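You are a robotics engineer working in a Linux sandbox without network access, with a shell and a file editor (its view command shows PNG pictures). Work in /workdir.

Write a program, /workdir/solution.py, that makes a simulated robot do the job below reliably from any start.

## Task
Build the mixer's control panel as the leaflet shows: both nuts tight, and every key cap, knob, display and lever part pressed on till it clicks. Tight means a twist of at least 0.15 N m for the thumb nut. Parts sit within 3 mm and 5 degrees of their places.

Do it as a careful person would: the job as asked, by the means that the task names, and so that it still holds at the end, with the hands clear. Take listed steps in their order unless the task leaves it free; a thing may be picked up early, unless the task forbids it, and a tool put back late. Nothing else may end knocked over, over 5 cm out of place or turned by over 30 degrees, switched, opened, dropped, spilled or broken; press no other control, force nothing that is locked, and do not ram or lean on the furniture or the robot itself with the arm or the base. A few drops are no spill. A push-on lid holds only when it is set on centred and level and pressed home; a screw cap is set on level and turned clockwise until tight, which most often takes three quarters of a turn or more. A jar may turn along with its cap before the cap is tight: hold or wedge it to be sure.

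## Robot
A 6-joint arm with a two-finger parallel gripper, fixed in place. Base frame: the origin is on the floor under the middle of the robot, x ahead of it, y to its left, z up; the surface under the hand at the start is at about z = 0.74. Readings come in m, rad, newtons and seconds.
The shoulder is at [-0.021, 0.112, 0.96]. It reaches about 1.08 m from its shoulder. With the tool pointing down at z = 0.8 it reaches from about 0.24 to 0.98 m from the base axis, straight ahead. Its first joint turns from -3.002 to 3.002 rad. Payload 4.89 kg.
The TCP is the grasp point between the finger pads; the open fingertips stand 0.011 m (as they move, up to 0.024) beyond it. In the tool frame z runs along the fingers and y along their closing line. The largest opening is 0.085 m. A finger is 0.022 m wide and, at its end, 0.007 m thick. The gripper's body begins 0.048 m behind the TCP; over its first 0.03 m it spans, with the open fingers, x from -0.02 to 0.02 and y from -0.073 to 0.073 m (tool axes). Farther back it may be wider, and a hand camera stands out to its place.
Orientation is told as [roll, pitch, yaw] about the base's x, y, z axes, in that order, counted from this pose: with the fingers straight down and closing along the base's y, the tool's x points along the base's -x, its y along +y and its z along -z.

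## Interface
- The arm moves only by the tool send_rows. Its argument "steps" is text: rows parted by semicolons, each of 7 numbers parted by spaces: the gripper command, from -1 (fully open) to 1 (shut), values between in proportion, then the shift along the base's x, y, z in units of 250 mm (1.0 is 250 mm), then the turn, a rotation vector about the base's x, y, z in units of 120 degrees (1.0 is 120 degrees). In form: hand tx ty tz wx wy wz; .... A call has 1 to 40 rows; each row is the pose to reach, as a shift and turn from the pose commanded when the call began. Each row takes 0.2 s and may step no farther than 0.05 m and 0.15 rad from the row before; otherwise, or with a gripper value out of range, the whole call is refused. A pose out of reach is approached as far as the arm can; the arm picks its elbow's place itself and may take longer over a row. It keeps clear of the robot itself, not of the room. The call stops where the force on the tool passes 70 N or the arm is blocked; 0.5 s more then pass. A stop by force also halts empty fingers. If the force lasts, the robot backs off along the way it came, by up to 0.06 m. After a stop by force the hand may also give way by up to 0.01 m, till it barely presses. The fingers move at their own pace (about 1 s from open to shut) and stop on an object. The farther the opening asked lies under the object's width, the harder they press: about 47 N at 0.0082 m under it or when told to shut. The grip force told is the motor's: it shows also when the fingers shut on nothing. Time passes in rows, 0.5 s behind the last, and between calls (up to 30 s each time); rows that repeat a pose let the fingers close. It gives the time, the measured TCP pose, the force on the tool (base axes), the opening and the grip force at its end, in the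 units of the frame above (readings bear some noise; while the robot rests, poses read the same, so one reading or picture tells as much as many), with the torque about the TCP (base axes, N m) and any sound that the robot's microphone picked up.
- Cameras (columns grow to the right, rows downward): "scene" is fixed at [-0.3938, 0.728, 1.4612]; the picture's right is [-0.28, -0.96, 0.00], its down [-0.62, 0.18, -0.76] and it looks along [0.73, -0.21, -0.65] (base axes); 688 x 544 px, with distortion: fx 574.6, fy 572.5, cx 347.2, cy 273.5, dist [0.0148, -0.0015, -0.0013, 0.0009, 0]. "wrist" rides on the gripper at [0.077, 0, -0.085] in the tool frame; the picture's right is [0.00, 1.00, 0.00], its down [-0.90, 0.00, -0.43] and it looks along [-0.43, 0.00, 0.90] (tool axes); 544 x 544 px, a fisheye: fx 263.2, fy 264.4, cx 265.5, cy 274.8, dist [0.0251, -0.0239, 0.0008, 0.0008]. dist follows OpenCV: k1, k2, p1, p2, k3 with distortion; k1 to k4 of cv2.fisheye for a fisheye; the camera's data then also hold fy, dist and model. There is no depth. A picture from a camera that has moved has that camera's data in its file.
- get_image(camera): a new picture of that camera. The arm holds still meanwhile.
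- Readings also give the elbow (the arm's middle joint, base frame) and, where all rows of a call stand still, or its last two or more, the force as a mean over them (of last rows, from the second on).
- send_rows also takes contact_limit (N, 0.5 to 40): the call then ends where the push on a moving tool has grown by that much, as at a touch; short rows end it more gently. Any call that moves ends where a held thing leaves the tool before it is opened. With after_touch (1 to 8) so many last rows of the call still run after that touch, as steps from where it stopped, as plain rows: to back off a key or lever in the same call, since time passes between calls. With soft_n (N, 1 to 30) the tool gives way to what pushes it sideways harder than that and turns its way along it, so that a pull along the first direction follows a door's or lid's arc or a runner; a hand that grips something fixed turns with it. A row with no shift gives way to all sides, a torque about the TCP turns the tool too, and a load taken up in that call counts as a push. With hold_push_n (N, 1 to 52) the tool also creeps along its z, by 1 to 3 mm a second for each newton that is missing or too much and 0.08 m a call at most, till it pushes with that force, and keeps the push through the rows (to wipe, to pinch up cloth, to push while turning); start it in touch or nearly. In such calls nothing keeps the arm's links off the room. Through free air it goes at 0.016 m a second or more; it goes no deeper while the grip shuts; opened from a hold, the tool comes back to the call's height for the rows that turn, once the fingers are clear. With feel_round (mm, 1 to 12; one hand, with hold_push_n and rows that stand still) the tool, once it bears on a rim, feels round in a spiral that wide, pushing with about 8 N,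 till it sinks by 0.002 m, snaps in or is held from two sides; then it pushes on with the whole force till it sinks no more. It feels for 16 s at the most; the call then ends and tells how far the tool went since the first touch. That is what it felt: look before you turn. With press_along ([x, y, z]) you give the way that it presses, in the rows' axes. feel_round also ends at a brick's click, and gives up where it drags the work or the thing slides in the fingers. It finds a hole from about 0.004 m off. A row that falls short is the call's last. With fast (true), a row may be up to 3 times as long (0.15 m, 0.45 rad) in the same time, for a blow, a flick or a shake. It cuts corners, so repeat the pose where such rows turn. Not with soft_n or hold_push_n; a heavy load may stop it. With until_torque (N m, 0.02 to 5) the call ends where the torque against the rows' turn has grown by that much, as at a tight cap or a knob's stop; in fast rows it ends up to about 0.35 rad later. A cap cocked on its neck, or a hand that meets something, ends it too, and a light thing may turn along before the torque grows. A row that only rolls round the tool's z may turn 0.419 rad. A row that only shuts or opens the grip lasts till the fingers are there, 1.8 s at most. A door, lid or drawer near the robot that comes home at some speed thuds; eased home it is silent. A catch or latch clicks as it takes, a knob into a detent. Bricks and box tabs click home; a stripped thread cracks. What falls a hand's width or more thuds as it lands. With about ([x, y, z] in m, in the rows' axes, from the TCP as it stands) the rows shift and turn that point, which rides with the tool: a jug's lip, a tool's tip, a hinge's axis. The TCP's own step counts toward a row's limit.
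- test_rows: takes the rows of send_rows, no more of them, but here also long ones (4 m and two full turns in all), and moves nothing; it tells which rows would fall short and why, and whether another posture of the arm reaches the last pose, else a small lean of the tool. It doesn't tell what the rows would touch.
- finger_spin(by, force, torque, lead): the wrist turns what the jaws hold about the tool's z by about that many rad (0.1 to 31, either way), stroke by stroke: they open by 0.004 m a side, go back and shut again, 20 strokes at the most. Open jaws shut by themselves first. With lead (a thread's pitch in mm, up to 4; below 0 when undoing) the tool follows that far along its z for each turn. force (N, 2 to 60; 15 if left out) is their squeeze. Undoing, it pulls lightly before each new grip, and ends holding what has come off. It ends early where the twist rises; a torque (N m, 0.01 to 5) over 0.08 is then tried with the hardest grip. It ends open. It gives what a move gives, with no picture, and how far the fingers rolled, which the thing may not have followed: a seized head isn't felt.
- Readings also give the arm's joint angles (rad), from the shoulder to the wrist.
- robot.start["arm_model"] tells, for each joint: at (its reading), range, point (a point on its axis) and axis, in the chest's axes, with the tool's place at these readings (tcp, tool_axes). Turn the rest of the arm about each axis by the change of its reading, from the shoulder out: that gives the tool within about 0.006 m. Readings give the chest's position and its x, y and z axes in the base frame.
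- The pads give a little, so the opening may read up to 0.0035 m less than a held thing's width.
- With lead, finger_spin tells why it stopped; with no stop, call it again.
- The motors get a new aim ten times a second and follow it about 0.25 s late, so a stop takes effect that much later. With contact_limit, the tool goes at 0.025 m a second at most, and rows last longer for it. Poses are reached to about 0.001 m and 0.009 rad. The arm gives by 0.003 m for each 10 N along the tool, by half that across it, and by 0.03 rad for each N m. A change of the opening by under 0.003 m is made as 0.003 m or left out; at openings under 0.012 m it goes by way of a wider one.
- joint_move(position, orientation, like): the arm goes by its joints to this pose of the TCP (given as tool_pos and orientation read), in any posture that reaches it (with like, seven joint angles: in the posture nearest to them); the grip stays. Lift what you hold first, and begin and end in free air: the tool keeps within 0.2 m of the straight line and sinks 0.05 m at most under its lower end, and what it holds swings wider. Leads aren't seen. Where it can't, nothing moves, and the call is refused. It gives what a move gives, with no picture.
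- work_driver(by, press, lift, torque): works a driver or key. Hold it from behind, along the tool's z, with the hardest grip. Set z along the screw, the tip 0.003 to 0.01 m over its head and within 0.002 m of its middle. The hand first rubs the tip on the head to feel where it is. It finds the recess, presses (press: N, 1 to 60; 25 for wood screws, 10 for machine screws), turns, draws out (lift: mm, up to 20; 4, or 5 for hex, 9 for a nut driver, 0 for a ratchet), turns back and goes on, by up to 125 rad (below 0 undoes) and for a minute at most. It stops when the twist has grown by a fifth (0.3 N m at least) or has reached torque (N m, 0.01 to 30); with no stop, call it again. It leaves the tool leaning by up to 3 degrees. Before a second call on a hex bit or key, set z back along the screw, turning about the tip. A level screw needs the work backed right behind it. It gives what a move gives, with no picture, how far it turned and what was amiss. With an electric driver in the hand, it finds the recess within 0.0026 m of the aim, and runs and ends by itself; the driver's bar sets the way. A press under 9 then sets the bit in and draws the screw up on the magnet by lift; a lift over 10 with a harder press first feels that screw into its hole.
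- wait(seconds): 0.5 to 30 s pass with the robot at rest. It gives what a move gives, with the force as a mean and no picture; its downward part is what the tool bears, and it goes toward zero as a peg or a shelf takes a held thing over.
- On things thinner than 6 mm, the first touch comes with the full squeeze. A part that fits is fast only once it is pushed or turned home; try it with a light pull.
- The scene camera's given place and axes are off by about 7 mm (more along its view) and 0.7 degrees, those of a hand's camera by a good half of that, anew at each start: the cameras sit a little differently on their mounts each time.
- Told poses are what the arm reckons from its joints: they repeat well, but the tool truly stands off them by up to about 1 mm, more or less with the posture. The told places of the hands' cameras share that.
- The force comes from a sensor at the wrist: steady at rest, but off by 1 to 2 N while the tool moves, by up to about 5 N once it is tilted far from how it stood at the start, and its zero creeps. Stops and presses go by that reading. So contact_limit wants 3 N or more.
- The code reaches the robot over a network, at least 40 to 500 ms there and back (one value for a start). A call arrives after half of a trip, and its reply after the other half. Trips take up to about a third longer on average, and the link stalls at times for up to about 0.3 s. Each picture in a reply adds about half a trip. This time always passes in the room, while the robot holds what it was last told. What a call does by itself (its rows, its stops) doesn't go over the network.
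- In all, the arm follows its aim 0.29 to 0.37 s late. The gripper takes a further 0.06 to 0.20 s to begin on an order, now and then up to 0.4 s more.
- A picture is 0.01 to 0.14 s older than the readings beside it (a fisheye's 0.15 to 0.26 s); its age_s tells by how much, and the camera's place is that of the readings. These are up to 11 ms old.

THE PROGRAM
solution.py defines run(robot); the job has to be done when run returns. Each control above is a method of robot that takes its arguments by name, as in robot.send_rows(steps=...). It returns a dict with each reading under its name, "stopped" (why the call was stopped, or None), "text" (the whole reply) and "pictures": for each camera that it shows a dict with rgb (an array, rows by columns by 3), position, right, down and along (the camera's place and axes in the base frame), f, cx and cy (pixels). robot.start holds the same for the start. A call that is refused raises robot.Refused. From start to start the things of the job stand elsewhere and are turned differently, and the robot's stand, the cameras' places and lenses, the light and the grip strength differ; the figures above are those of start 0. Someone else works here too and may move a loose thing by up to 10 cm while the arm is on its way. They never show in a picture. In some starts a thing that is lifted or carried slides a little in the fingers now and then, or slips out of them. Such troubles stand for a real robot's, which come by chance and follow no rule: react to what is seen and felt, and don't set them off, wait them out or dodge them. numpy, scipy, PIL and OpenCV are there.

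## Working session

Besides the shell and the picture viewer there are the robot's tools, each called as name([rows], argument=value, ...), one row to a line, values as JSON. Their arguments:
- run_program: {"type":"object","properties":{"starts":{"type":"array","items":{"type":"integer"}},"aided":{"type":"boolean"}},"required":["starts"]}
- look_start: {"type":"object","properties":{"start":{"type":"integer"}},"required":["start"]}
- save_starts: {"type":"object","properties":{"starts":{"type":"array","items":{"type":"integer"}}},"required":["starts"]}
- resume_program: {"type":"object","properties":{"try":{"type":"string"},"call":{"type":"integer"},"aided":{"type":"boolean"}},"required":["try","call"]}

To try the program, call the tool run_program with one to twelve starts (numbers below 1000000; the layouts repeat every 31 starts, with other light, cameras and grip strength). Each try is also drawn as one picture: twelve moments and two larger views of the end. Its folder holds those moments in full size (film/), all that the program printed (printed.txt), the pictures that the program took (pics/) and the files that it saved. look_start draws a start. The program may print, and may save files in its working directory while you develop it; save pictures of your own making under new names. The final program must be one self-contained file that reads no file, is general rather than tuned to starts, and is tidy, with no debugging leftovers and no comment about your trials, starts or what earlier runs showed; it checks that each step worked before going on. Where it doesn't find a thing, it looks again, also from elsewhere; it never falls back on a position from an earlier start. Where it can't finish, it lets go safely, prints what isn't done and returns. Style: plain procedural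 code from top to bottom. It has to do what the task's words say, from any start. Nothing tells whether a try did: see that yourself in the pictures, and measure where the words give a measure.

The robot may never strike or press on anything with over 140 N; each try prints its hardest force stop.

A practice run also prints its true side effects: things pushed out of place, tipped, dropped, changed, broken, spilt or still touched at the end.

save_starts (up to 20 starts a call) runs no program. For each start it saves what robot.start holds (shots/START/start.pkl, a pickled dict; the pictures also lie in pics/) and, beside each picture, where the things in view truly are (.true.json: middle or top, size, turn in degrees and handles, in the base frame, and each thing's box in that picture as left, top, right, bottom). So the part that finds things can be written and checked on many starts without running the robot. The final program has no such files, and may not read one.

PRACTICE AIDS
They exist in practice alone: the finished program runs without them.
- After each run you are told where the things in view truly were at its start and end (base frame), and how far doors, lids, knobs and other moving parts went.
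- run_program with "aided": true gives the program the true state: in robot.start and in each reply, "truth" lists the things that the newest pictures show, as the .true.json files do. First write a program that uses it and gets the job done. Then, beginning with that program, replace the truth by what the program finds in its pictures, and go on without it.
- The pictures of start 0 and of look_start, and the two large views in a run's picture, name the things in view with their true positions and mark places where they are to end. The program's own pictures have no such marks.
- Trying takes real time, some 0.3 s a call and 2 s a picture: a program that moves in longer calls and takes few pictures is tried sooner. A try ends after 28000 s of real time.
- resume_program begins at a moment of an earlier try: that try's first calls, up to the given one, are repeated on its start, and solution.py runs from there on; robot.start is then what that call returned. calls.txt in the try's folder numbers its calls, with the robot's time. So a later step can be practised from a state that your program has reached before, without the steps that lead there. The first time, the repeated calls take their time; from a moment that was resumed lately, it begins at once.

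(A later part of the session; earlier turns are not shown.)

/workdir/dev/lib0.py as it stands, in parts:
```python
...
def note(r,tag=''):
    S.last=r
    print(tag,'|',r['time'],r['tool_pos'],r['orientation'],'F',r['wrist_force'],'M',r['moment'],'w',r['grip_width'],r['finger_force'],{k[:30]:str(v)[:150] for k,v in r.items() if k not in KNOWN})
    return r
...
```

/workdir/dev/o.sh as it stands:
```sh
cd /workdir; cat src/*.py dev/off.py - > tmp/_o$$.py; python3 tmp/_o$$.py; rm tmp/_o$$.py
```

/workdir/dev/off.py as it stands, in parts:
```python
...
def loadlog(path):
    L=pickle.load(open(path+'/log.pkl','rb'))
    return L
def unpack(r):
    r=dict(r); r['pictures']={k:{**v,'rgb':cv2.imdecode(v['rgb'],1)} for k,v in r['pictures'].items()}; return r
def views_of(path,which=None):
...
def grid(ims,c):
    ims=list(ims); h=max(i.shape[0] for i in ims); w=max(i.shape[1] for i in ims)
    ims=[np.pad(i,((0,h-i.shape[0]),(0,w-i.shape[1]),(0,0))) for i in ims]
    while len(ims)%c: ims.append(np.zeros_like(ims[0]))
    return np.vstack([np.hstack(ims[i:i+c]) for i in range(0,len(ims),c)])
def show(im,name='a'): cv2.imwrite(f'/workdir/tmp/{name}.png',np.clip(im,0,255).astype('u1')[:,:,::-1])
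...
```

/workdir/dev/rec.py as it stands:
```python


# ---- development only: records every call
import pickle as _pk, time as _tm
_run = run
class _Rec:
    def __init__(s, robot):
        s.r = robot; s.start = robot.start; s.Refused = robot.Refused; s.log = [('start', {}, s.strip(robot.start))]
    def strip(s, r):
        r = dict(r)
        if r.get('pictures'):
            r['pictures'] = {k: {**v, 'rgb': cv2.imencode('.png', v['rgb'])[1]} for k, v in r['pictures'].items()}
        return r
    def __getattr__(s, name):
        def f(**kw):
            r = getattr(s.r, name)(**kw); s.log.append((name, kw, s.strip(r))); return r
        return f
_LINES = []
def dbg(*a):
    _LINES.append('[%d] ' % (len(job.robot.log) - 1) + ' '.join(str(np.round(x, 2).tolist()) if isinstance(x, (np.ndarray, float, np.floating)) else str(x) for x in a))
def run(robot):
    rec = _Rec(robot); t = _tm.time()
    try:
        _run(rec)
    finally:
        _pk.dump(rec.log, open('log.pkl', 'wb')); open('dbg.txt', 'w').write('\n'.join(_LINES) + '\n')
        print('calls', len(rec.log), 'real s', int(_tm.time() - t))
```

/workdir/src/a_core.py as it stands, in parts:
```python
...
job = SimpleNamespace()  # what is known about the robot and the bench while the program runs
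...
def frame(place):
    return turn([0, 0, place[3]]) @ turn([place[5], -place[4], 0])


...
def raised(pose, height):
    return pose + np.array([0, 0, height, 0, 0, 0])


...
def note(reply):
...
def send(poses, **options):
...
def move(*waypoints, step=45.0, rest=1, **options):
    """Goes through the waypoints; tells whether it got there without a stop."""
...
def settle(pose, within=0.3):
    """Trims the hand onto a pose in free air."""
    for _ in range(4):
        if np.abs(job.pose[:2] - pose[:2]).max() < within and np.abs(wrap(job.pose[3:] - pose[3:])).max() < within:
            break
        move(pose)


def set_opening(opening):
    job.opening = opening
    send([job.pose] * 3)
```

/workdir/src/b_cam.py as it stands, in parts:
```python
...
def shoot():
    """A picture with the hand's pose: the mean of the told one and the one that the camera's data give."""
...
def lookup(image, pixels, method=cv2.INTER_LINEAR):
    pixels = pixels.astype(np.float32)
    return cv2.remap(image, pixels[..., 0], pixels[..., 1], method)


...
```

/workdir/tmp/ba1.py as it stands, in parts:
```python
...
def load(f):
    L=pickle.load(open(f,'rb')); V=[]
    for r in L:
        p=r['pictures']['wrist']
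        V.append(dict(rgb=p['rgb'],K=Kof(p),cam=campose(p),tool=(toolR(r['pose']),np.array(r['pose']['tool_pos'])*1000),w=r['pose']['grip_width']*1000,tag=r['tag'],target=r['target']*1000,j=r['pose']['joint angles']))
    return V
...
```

View /workdir/tmp/a.png

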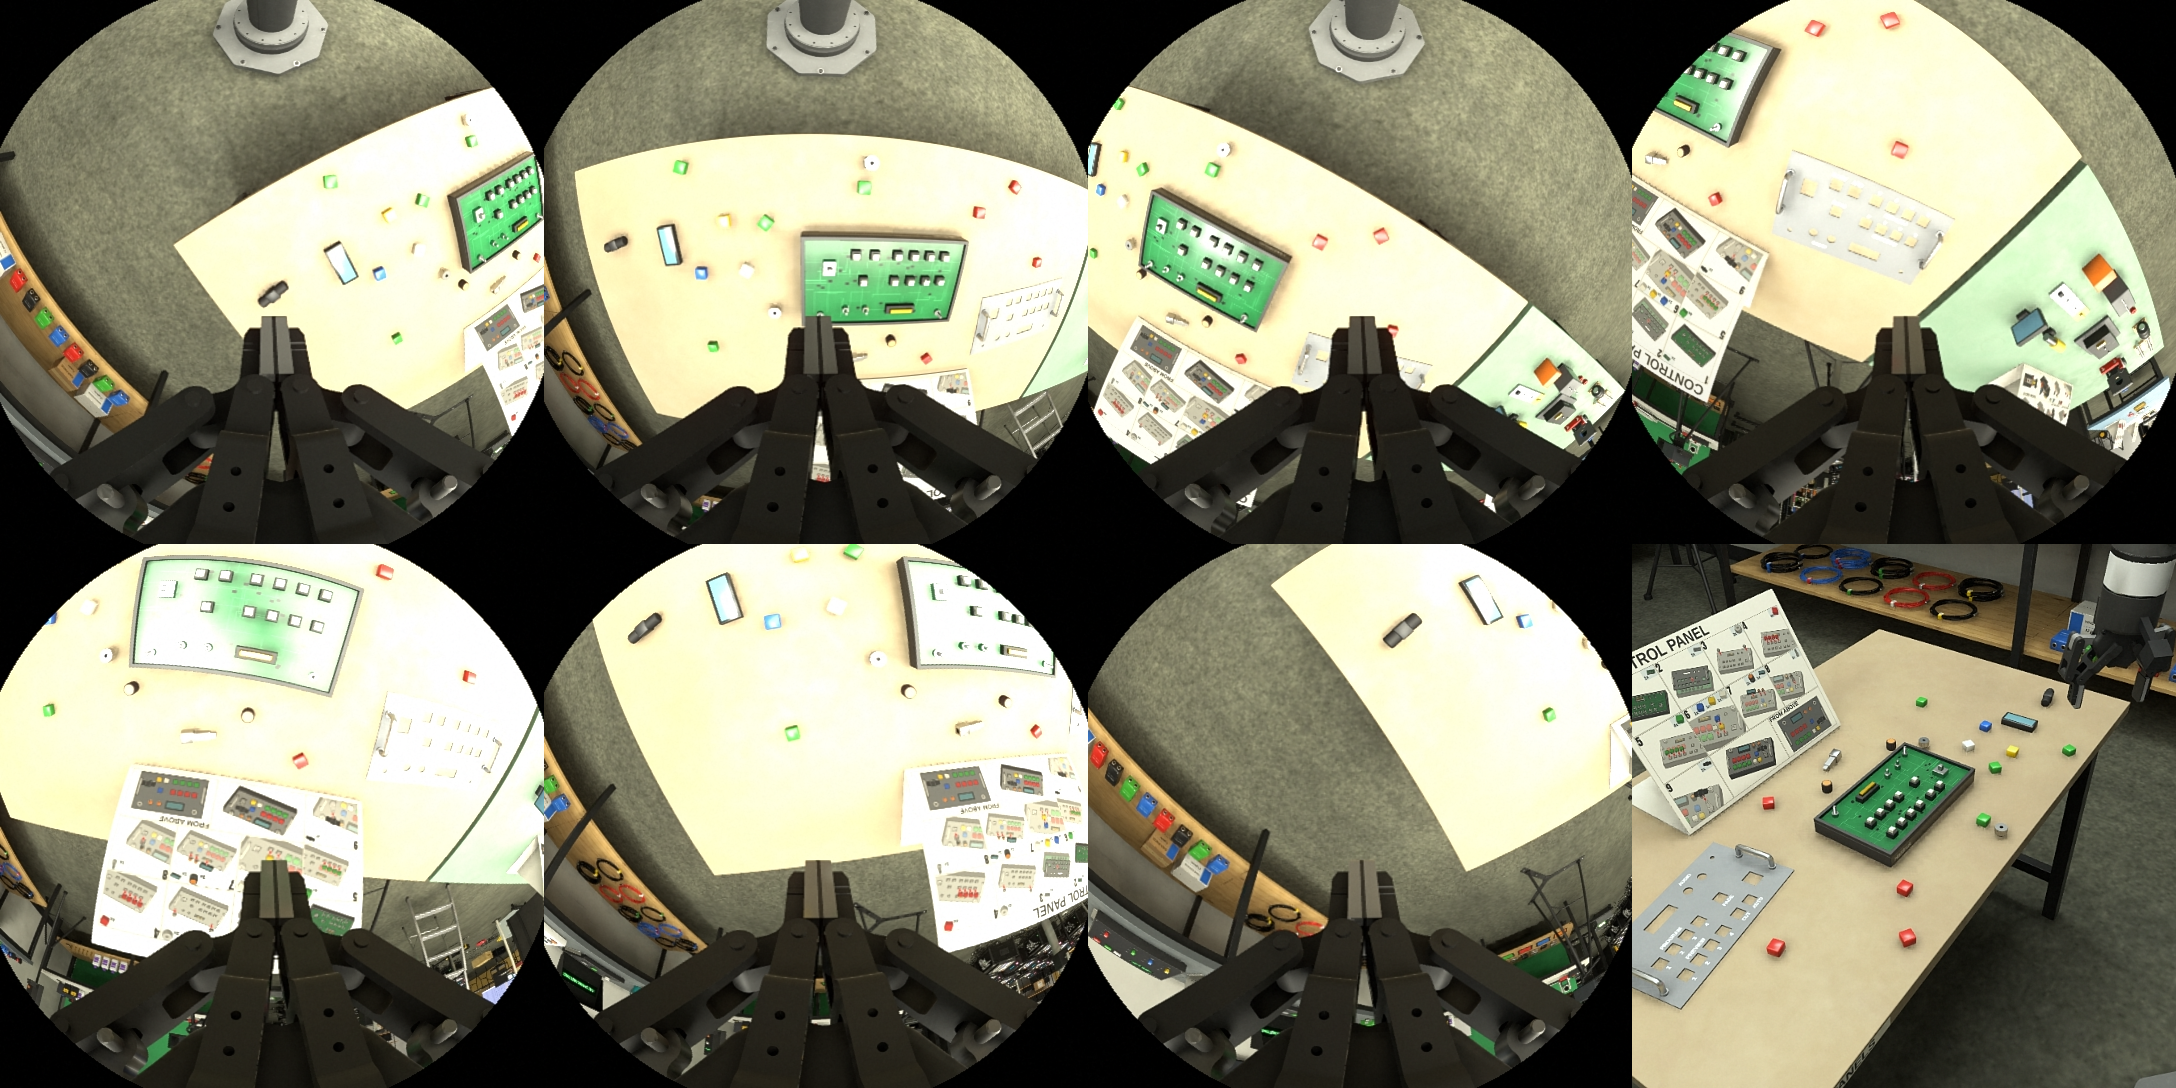

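```bash
cd /workdir; dev/o.sh <<'E'
ims=[]
for p in sorted(glob.glob('runs/013*')):
    V=views_of(p); s=unpack(loadlog(p)[0][2])['pictures']['wrist']['rgb']; ims.append(cv2.resize(s,(300,300)).astype('f4'))
    o=[]
    for im in [s]+[v.image for v in V]:
        g=im.mean(2); o.append((int(g[480:520,250:290].mean()),int(np.percentile(g,90)),int(g.mean())))
    print(p,o)
show(grid(ims,6))
L=pickle.load(open('runs/005_start0/log.pkl','rb'))
print([(int(r['pictures']['wrist']['rgb'][480:520,250:290].mean()),int(np.percentile(r['pictures']['wrist']['rgb'].mean(2),90))) for r in L])
E
sed -n 8,30p tmp/ba1.py | cut -c1-330; python3 -c "
import pickle
print({k:round(float(v),2) for k,v in pickle.load(open('tmp/P2.pkl','rb')).items()})
for n,P in pickle.load(open('tmp/P4.pkl','rb')).items(): print(n,{k:round(float(v),2) for k,v in P.items() if k not in 'df dcx dcy dk rx ry rz tx ty tz mix mixr'.split()})"
```

```text
runs/013_start42 [(33, 218, 105), (16, 220, 100), (18, 234, 122), (13, 235, 117), (15, 233, 133), (17, 237, 136), (17, 222, 121), (16, 222, 102), (31, 234, 110)]
runs/013_start43 [(22, 198, 76), (15, 214, 92), (15, 199, 97), (10, 190, 87), (14, 206, 112), (14, 218, 123), (18, 211, 111), (13, 197, 84), (19, 191, 82)]
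runs/013_start49 [(35, 240, 109), (23, 246, 116), (22, 243, 129), (18, 244, 128), (17, 244, 139), (22, 254, 151), (24, 251, 139), (23, 246, 111), (30, 245, 111)]
runs/013_start50 [(38, 226, 104), (24, 218, 107), (20, 214, 119), (18, 227, 121), (24, 225, 129), (22, 220, 122), (22, 215, 116), (27, 228, 108), (26, 198, 93)]
runs/013_start56 [(26, 197, 92), (21, 202, 87), (21, 211, 103), (15, 197, 91), (16, 210, 114), (15, 198, 111), (22, 215, 116), (17, 191, 86), (23, 202, 91)]
runs/013_start57 [(20, 189, 73), (12, 192, 78), (14, 196, 91), (10, 194, 84), (11, 190, 100), (12, 206, 117), (13, 194, 103), (10, 172, 78), (19, 187, 86)]
[(18, 193), (17, 171), (28, 190), (25, 180), (16, 177), (15, 170), (15, 174), (14, 173), (20, 194), (17, 183), (18, 170), (18, 181), (14, 172), (17, 175), (16, 167), (20, 171), (20, 173), (22, 163), (16, 170), (19, 167), (14, 166), (14, 167), (16, 166), (16, 181), (22, 163), (25, 182), (26, 169), (22, 184), (20, 168), (21, 160), (24, 161), (18, 155), (18, 178), (17, 167), (22, 154), (17, 185)]
    for r in L:
        p=r['pictures']['wrist']
        V.append(dict(rgb=p['rgb'],K=Kof(p),cam=campose(p),tool=(toolR(r['pose']),np.array(r['pose']['tool_pos'])*1000),w=r['pose']['grip_width']*1000,tag=r['tag'],target=r['target']*1000,j=r['pose']['joint angles']))
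    return V
def camfn(P,v):
    Rc,c=v['cam']; Rt=Rc@NOM.T
    e=(v['tool'][1]+Rt@NOMP)-c
    return Rt@rv(np.array([P['rx'],P['ry'],P['rz']])/1000)@NOM, c+Rt@[P['tx'],P['ty'],P['tz']]+P['mix']*e, v['K']+[P['df'],P['df'],P['dcx'],P['dcy'],P['dk']/1000,0,0,0]
def keys(P): return [(P['kx']+i*P['kp'],y) for y in(P['y1'],P['y2']) for i in range(4)]+[(P['fx'],P['y1']),(P['cx'],P['y2']),(P['ax'],P['y2'])]
def chassis(P,v):
    E=[(prism(0,0,0,P['rim'],P['L'],P['W']),'far-')]; B=[]
    B+=[prism(0,s*77,0,P['rim']-.5,279,5) for s in(1,-1)]+[prism(s*137,0,0,P['rim']-.5,5,159) for s in(1,-1)]
    for x,y in keys(P):
        E+=[(prism(x,y,P['pcb'],P['bz'],P['bw'],P['bw']),'sil-'),(prism(x,y,P['bz'],P['pz'],P['pw'],P['pw']),'top+')]
    E+=[(prism(P['hx'],P['hy'],P['pcb'],P['hz'],P['hl'],P['hw']),'sil-'),(prism(P['hx'],P['hy'],P['hz'],P['gz'],P['gl'],P['gw']),'top+')]
    E+=[(prism(P['lx'],P['ly'],P['pcb'],P['lz'],P['lw'],P['lw']),'top+'),(prism(P['lx'],P['ly'],P['lz'],P['qz'],P['qw'],P['qw']),'top')]
    B+=[V for V,_ in E[1:]]
    for x in (P['s1'],P['s2']): E+=[(prism(x,P['sy'],P['pcb'],P['cz'],P['cw']),'top+'),(prism(x,P['sy'],P['cz'],P['sz'],P['sw']),'sil')]
    for x in (-P['ux'],P['ux']): E+=[(prism(x,P['uy'],P['pcb'],P['vz'],P['vw']),'top+'),(prism(x,P['uy'],P['vz'],P['uz'],P['uw']),'sil')]
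    B+=[V for V,_ in E[-8:]]
    R=Rz(np.radians(P['yaw'])); t=np.array([P['X'],P['Y'],P['Z']])
    return [(V@R.T+t,m) for V,m in E],[V@R.T+t for V in B]
P0=dict(rx=0,ry=0,rz=0,tx=0,ty=0,tz=0,mix=0,df=0,dcx=0,dcy=0,dk=0,X=362,Y=570,Z=740,yaw=-40,L=280,W=160,rim=30,pcb=22,bz=32,bw=16,pz=38,pw=9,kx=-96,kp=28,y1=-7,y2=-52,fx=42,cx=26,ax=56,hx=-30,hy=48,hz=32,hl=52,hw=15,gz=37,gl=40,gw=6,lx=96,ly=-30,lz=32,lw=22,qz=42,qw=8,s1=32,s2=66,sy=48,cz=31,cw=12,sz=42,sw=6,ux=110,uy=60,vz=30,v
{'rx': -0.9, 'ry': -2.2, 'rz': -2.13, 'tx': -1.17, 'ty': -0.43, 'tz': 2.6, 'mix': 0.0, 'df': 0.0, 'dcx': 0.0, 'dcy': 0.0, 'dk': 0.0, 'X': 360.98, 'Y': 568.56, 'Z': 740.0, 'yaw': -40.09, 'L': 279.95, 'W': 160.29, 'rim': 33.43, 'pcb': 27.21, 'bz': 37.73, 'bw': 14.95, 'pz': 42.73, 'pw': 9.22, 'kx': -95.07, 'kp': 27.96, 'y1': -7.85, 'y2': -51.86, 'fx': 40.85, 'cx': 25.86, 'ax': 55.88, 'hx': -30.04, 'hy': 46.15, 'hz': 37.48, 'hl': 51.92, 'hw': 15.96, 'gz': 43.91, 'gl': 38.04, 'gw': 6.07, 'lx': 95.19, 'ly': -31.17, 'lz': 38.18, 'lw': 19.93, 'qz': 48.7, 'qw': 8.6, 's1': 31.93, 's2': 66.17, 'sy': 46.3, 'cz': 36.05, 'cw': 10.28, 'sz': 46.47, 'sw': 4.77, 'ux': 108.02, 'uy': 58.04, 'vz': 34.12, 'vw': 12.03, 'uz': 48.4, 'uw': 5.2, 'mixr': 0.0}
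pl {'Z': 739.4, 'X': 268.56, 'Y': 948.21, 'yaw': -117.41, 't': 3.59, 'L': 278.5, 'W': 159.88, 'k': 18.21, 'dy': 45.94, 'dl': 55.35, 'dw': 18.92, 'lx': 96.19, 'ly': -30.85, 'll': 22.79, 'lw': 29.04, 'sy': 45.96, 'sd': 15.25, 'ud': 7.42, 'hx': 129.71, 'hz': 25.72, 'hd': 8.33, 'h1': -49.96, 'h2': 20.07}
cap {'Z': 739.4, 'X': 150.57, 'Y': 634.93, 'yaw': 89.46, 'h': 14.9, 'a': 18.67, 'd': -0.02}
knob {'Z': 739.4, 'X': 142.36, 'Y': 753.31, 'yaw': 0.0, 'h': 18.47, 'a': 18.6, 'b': 18.82, 'h2': 18.87, 'c': 15.18}
nut {'Z': 739.4, 'X': 540.18, 'Y': 599.42, 'yaw': 0.0, 'h0': 4.18, 'h': 17.08, 'a': 21.77, 'c': 6.55}
disp {'Z': 739.4, 'X': 498.17, 'Y': 297.28, 'yaw': -16.96, 'h': 15.86, 'a': 71.13, 'b': 30.17, 'h2': 16.03, 'c': 63.32, 'd': 23.26}
grip {'Z': 739.4, 'X': 681.65, 'Y': 346.43, 'yaw': 4.87, 'h': 20.48, 'a': 19.52, 'b': 18.77, 'l': 56.96, 'c': 17.23, 'h2': 10.97}
stem {'Z': 739.4, 'X': 694.5, 'Y': 487.83, 'yaw': 78.23, 'pitch': 2.84, 'l1': 19.69, 'a': 17.4, 'a2': 19.76, 'l2': 44.98, 'b': 11.57, 'b2': 10.91, 'l3': 51.97, 'c': 8.75, 'c2': 7.04}
```

View /workdir/tmp/a.png

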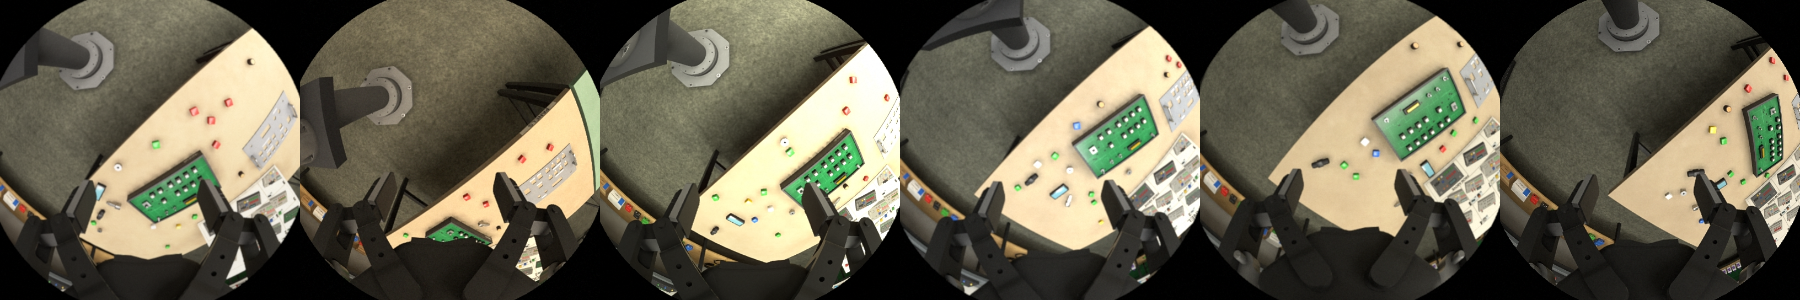

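```bash
cd /workdir; cat > dev/s2.py <<'E'
def P(*a): return np.array(a+(0,)*(6-len(a)),float)
def st(t): print(t,job.pose.round(1),job.reply['wrist_force'],round(job.width,1),job.reply.get('heard'),job.reply['stopped'],[v for k,v in job.reply.items() if 'first' in k])
def at(tip,yaw,lean):
    p=P(0,0,0,yaw,lean,0); p[:3]=np.array(tip)+frame(p)@[0,0,24.1]; return p
def grab(p,w,h=860):
    job.opening=w; up=job.pose.copy(); up[2]=max(h,up[2]); over=p.copy(); over[2]=up[2]
    move(up,over); move(raised(p,25)); settle(raised(p,25)); shoot(); move(p,contact_limit=6,step=5); set_opening(0); st('held'); shoot(); move(raised(p,60)); shoot()
def put(p,w):
    move(raised(p,60)); shoot(); move(raised(p,10)); settle(raised(p,10)); move(raised(p,-4),contact_limit=3,step=1); st('down'); set_opening(w); move(raised(job.pose,70),rest=2); shoot()
def press(p):
    up=job.pose.copy(); up[2]=p[2]+50; move(up,raised(p,50)); move(raised(p,22)); settle(raised(p,22)); shoot()
    move(raised(p,-4),contact_limit=3,step=1); st('touch'); job.sounds=''
    send([job.pose]*5,hold_push_n=10,feel_round=3); st('feel')
    for f in (15,22,30,38):
        if 'snap' in job.sounds: break
        send([job.pose]*8,hold_push_n=f); st('push')
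    move(raised(job.pose,0.3*job.reply['wrist_force'][2])); st('unload'); set_opening(job.width+10); st('open'); move(raised(job.pose,50),rest=2); shoot()
def run(robot):
    job.robot=robot; job.sounds=''; job.opening=32; note(robot.start); job.shoulder=np.array([60.,0,960])
    d=np.array([np.cos(np.radians(78)),np.sin(np.radians(78))])
    grab(P(*(np.array([694.8,488.1])+13*d),767,78),32,880)
    move(P(694,488,880,78),P(170,730,880,80)); put(P(170,730,767,80),32)
    h=np.array([170-3*.174,730-3*.985,750.5])
    grab(at(h,80,-50),32,850); put(at(h,80,40),32)
    move(P(h[0],h[1],860,80),rest=2); shoot()
    print(job.sounds)
E
cat src/a_core.py src/b_cam.py dev/s2.py dev/rec.py > solution.py
```

```text
(no output)
```

resume_program(try="012_start0", call=141)

```text
start 0: the program ran to its end; ended at 497 s after 46 calls; force stops 1, the hardest at 70 N; side effects: none; picture: runs/014_start0/film.png
truly, at the start (base frame, m): panel chassis middle [0.362, 0.57, 0.764], turned -40.0 degrees; face plate middle [0.269, 0.949, 0.756], turned -117.0 degrees; thumb nut middle [0.541, 0.6, 0.748], turned -76.0 degrees; thumb nut middle [0.524, 0.655, 0.748], turned -71.0 degrees; red key cap middle [0.056, 0.633, 0.747], turned 42.0 degrees; red key cap middle [0.27, 0.447, 0.747], turned 120.0 degrees; red key cap middle [0.151, 0.635, 0.747], turned 89.0 degrees; red key cap middle [0.112, 0.79, 0.747], turned 123.0 degrees; green key cap middle [0.414, 0.281, 0.747], turned -167.0 degrees; green key cap middle [0.673, 0.455, 0.747], turned 90.0 degrees; green key cap middle [0.512, 0.379, 0.747], turned 119.0 degrees; green key cap middle [0.567, 0.515, 0.747], turned 45.0 degrees; white key cap middle [0.631, 0.403, 0.747], turned 46.0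 degrees; yellow key cap middle [0.457, 0.249, 0.747], turned -142.0 degrees; blue key cap middle [0.656, 0.248, 0.747], turned -125.0 degrees; audio knob middle [0.46, 0.41, 0.749], turned 94.0 degrees
truly, at the end (base frame, m): panel chassis middle [0.361, 0.568, 0.764], turned -40.0 degrees; face plate middle [0.362, 0.567, 0.789], turned -40.0 degrees; thumb nut middle [0.481, 0.542, 0.784], turned 108.0 degrees; thumb nut middle [0.524, 0.655, 0.748], turned -71.0 degrees; red key cap middle [0.056, 0.633, 0.747], turned 42.0 degrees; red key cap middle [0.27, 0.447, 0.747], turned 120.0 degrees; red key cap middle [0.284, 0.623, 0.785], turned 50.0 degrees; red key cap middle [0.112, 0.79, 0.747], turned 123.0 degrees; green key cap middle [0.414, 0.281, 0.747], turned -167.0 degrees; green key cap middle [0.512, 0.379, 0.747], turned 119.0 degrees; white key cap middle [0.631, 0.403, 0.747], turned 46.0 degrees; yellow key cap middle [0.457, 0.249, 0.747], turned -142.0 degrees; blue key cap middle [0.656, 0.248, 0.747], turned -125.0 degrees; audio knob middle [0.46, 0.41, 0.749], turned 94.0 degrees; audio knob middle [0.416, 0.582, 0.786], turned 117.0 degrees; panel display middle [0.368, 0.622, 0.785], turned -40.0 degrees
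held [6.972e+02 5.011e+02 7.679e+02 7.780e+01 0.000e+00 1.000e-01] [0.2, 0.2, 1.0] 17.9 None None []
down [ 1.699e+02  7.302e+02  7.677e+02  8.020e+01  3.000e-01 -3.000e-01] [-0.4, 0.1, 0.5] 17.9 None stopped in row 13: the force on the tool changed by as much as was asked; the commanded pose now lies on the row's line, as far along as the tool got []
held [ 1.708e+02  7.344e+02  8.326e+02  8.000e+01 -3.910e+01 -2.000e-01] [1.8, 0.6, 1.5] 0.0 None None []
down [166.5 711.8 776.   79.9  40.1   0. ] [-1.9, 0.3, -1.3] 0.0 None stopped in row 6: the force on the tool changed by as much as was asked; the commanded pose now lies on the row's line, as far along as the tool got []
                                    
calls 47 real s 74
```

```bash
cd /workdir; dev/o.sh <<'E'
L=loadlog('runs/014_start0'); job.sounds=''
for i,(n,kw,r) in enumerate(L):
    if 'tool_pos' in r:
        note(r)
        if i>19: print(i,job.pose.round(1).tolist(),r['wrist_force'],r['moment'],round(job.width,1),np.round(r['joint angles'],2).tolist(),(r['stopped'] or '')[:200])
V=views_of('runs/014_start0'); print([v.call for v in V])
show(grid([cv2.resize(v.image,(400,400)) for v in V],4),'b')
E
```

```text
20 [170.1, 730.2, 837.3, 80.2, 0.3, -0.3] [-0.2, 0.0, 0.0] [0.02, -0.03, 0.0] 32.5 [1.24, 0.74, 0.0, 1.36, 2.1, 1.58, -0.16] 
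22 [171.4, 740.7, 850.2, 80.1, -36.8, 0.1] [1.5, 0.1, 1.3] [0.07, 0.18, -0.09] 32.5 [1.27, 1.35, 0.0, 0.08, 0.8, 1.65, -0.1] 
23 [171.0, 739.3, 847.2, 79.9, -37.4, -0.4] [1.6, 0.5, 1.5] [0.07, 0.18, -0.11] 32.5 [1.27, 1.38, 0.0, 0.03, 0.77, 1.66, -0.1] 
24 [170.8, 738.1, 845.1, 79.9, -37.5, -0.4] [1.9, 0.2, 1.3] [0.07, 0.23, -0.13] 32.5 [1.27, 1.35, 0.0, 0.11, 0.81, 1.66, -0.1] 
25 [171.6, 737.5, 843.0, 80.0, -38.0, -0.3] [1.4, 0.4, 1.0] [0.02, 0.17, -0.09] 32.5 [1.27, 1.39, 0.0, 0.04, 0.77, 1.66, -0.1] 
26 [171.2, 736.6, 840.7, 79.9, -38.4, -0.2] [1.9, 0.3, 1.0] [0.04, 0.22, -0.13] 32.5 [1.27, 1.4, 0.0, 0.03, 0.76, 1.66, -0.1] 
27 [170.8, 735.4, 837.5, 79.9, -38.7, -0.2] [1.5, 0.0, 2.1] [0.16, 0.16, -0.1] 32.5 [1.27, 1.39, 0.0, 0.05, 0.77, 1.66, -0.1] 
29 [170.8, 734.4, 832.6, 80.0, -39.1, -0.2] [2.2, 0.6, 1.2] [0.04, 0.25, -0.16] 32.5 [1.27, 1.41, 0.0, 0.03, 0.76, 1.66, -0.1] 
30 [170.8, 734.4, 832.6, 80.0, -39.1, -0.2] [1.8, 0.6, 1.5] [0.05, 0.21, -0.12] 0.0 [1.27, 1.41, 0.0, 0.03, 0.76, 1.66, -0.1] 
32 [170.3, 733.9, 832.9, 80.0, -39.2, -0.3] [1.9, 0.7, 1.5] [0.05, 0.21, -0.13] 0.0 [1.27, 1.39, 0.0, 0.06, 0.77, 1.66, -0.1] 
34 [167.1, 711.2, 828.7, 80.1, 39.9, 0.3] [-1.9, 0.3, -1.1] [0.1, -0.23, -0.18] 0.0 [1.18, 0.69, 0.0, 1.92, 3.29, 1.43, -0.16] 
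36 [166.8, 713.4, 784.1, 80.2, 40.2, 0.4] [-1.6, 0.3, -1.8] [0.15, -0.22, -0.15] 0.0 [1.19, 0.79, 0.0, 1.9, 3.38, 1.43, -0.16] stopped in row 3: the force on the tool passed its limit at 70 N (the readings are from after the stop); the commanded pose is now the measured one
37 [166.3, 711.6, 779.3, 79.9, 40.1, 0.0] [-2.2, 0.2, -1.0] [0.09, -0.26, -0.19] 0.0 [1.19, 0.8, 0.0, 1.91, 3.4, 1.44, -0.16] 
38 [166.4, 711.6, 779.3, 79.9, 40.1, 0.0] [-2.2, 0.3, -1.2] [0.11, -0.28, -0.19] 0.0 [1.19, 0.8, 0.0, 1.91, 3.4, 1.44, -0.16] 
39 [167.6, 712.0, 779.4, 79.9, 39.7, 0.1] [-2.5, 0.2, -0.9] [0.09, -0.3, -0.22] 0.0 [1.19, 0.8, 0.0, 1.9, 3.38, 1.44, -0.16] 
40 [166.8, 712.3, 778.3, 80.4, 40.1, 0.0] [-1.8, 0.4, -1.4] [0.12, -0.24, -0.15] 0.0 [1.19, 0.8, 0.0, 1.9, 3.4, 1.43, -0.17] 
41 [166.5, 711.8, 776.0, 79.9, 40.1, 0.0] [-1.9, 0.3, -1.3] [0.1, -0.24, -0.17] 0.0 [1.19, 0.81, 0.0, 1.9, 3.4, 1.44, -0.16] stopped in row 6: the force on the tool changed by as much as was asked; the commanded pose now lies on the row's line, as far along as the tool got
42 [166.5, 711.9, 776.1, 79.9, 40.1, 0.0] [-2.0, 0.3, -1.4] [0.11, -0.25, -0.18] 31.9 [1.19, 0.81, 0.0, 1.9, 3.4, 1.44, -0.16] 
43 [166.4, 711.2, 845.6, 79.9, 40.1, 0.0] [-1.7, 0.2, -1.4] [0.14, -0.22, -0.17] 31.9 [1.19, 0.65, 0.0, 1.92, 3.26, 1.44, -0.16] 
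45 [170.0, 727.1, 860.2, 80.0, -0.0, 0.0] [-0.3, 0.0, -0.1] [0.01, -0.04, 0.01] 31.9 [1.24, 0.7, 0.0, 1.35, 2.05, 1.57, -0.16] 
[7, 10, 12, 15, 21, 28, 31, 33, 35, 44, 46]
```

View /workdir/runs/014_start0/film.png

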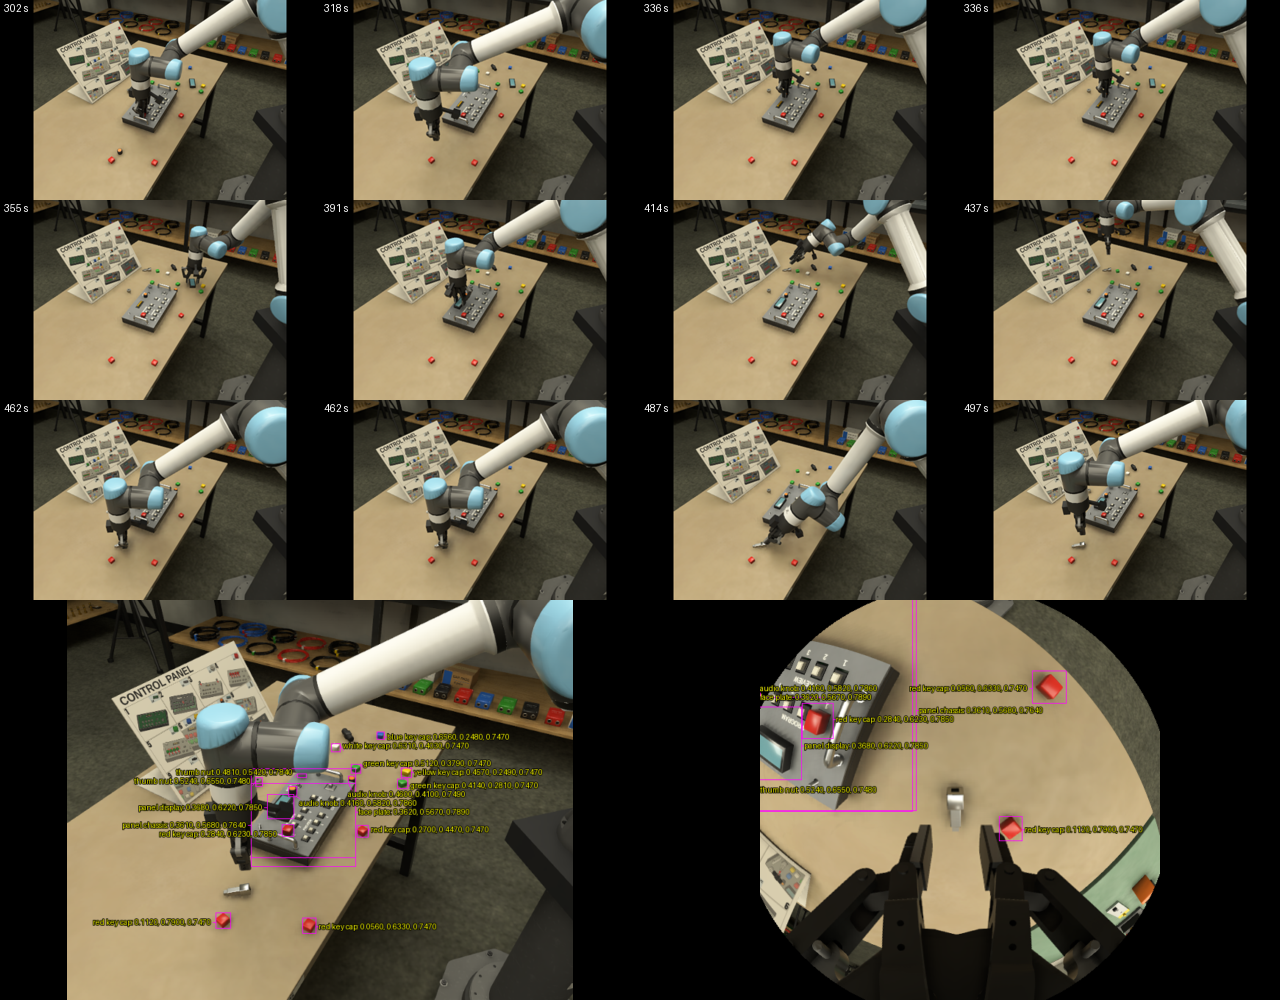

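View /workdir/tmp/b.png

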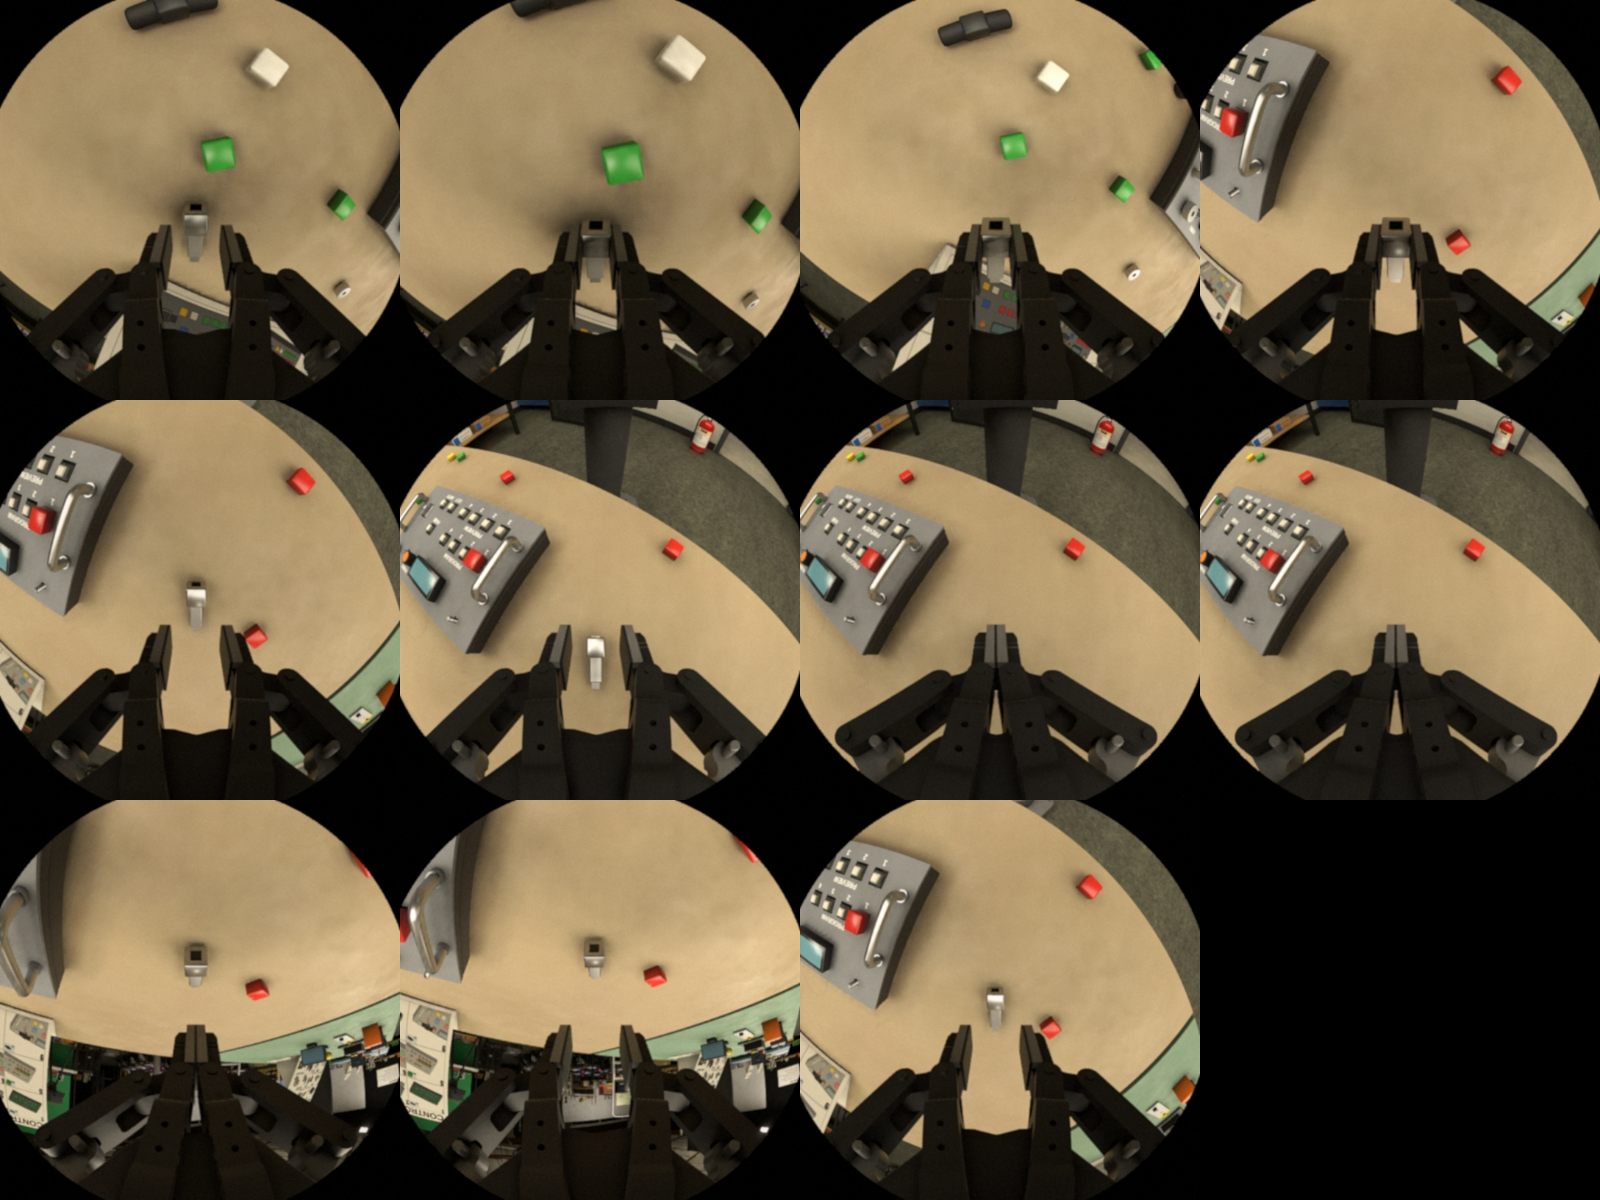

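```bash
cd /workdir; cat > tmp/hand.py <<'E'
def sproj(p,X):
    d=X/1000-p['position']; z=d@p['along']; x=d@p['right']/z;y=d@p['down']/z;k=p['dist'];r2=x*x+y*y;g=1+k[0]*r2+k[1]*r2*r2
    return np.stack([p['cx']+p['f']*x*g,p['cy']+p['fy']*y*g],-1)
c=[]
for s in range(31):
    d=pickle.load(open(f'shots/{s}/start.pkl','rb')); p=d['pictures']['scene']; t=np.array(d['tool_pos'])*1000+[-30,0,80]
    uv=sproj(p,t); v=t/1000-p['position']; D=np.linalg.norm(v)
    if 60<uv[0]<630 and 50<uv[1]<490: c.append((s,D,v/D,d))
ims=[]
for ax in (1,0):
  for s,D,v,d in sorted(c,key=lambda a:-abs(a[2][ax])/a[1]**.5)[:4]:
    p=d['pictures']['scene']; t=np.array(d['tool_pos'])*1000
    a,b=np.meshgrid(np.arange(-150,150,.6),np.arange(320,-40,-.6))
    X=np.stack([-a,0*a,b] if ax==1 else [0*a,a,b],-1)+t
    im=lookup(p['rgb'],sproj(p,X),cv2.INTER_CUBIC).astype('f4'); im=(im/255)**.55*255
    for k in range(-150,150,25): im[:,int((k+150)/.6)]=im[:,int((k+150)/.6)]*.6+(np.array([100,0,0]) if k%100 else np.array([100,100,0]))
    for k in range(-25,320,25): im[int((320-k)/.6)]=im[int((320-k)/.6)]*.6+(np.array([100,0,0]) if k%100 else np.array([100,100,0]))
    ims.append(im); print(s,D.round(2),v.round(2))
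show(grid(ims,4))
E
dev/o.sh < tmp/hand.py
```

```text
9 0.76 [-0.23  0.84 -0.49]
18 0.62 [-0.66  0.73 -0.18]
20 0.86 [-0.09  0.84 -0.54]
10 0.83 [-0.31  0.74 -0.6 ]
0 0.88 [ 0.81 -0.4  -0.43]
29 1.08 [ 0.87 -0.4  -0.29]
18 0.62 [-0.66  0.73 -0.18]
24 1.18 [ 0.74 -0.46 -0.49]
```

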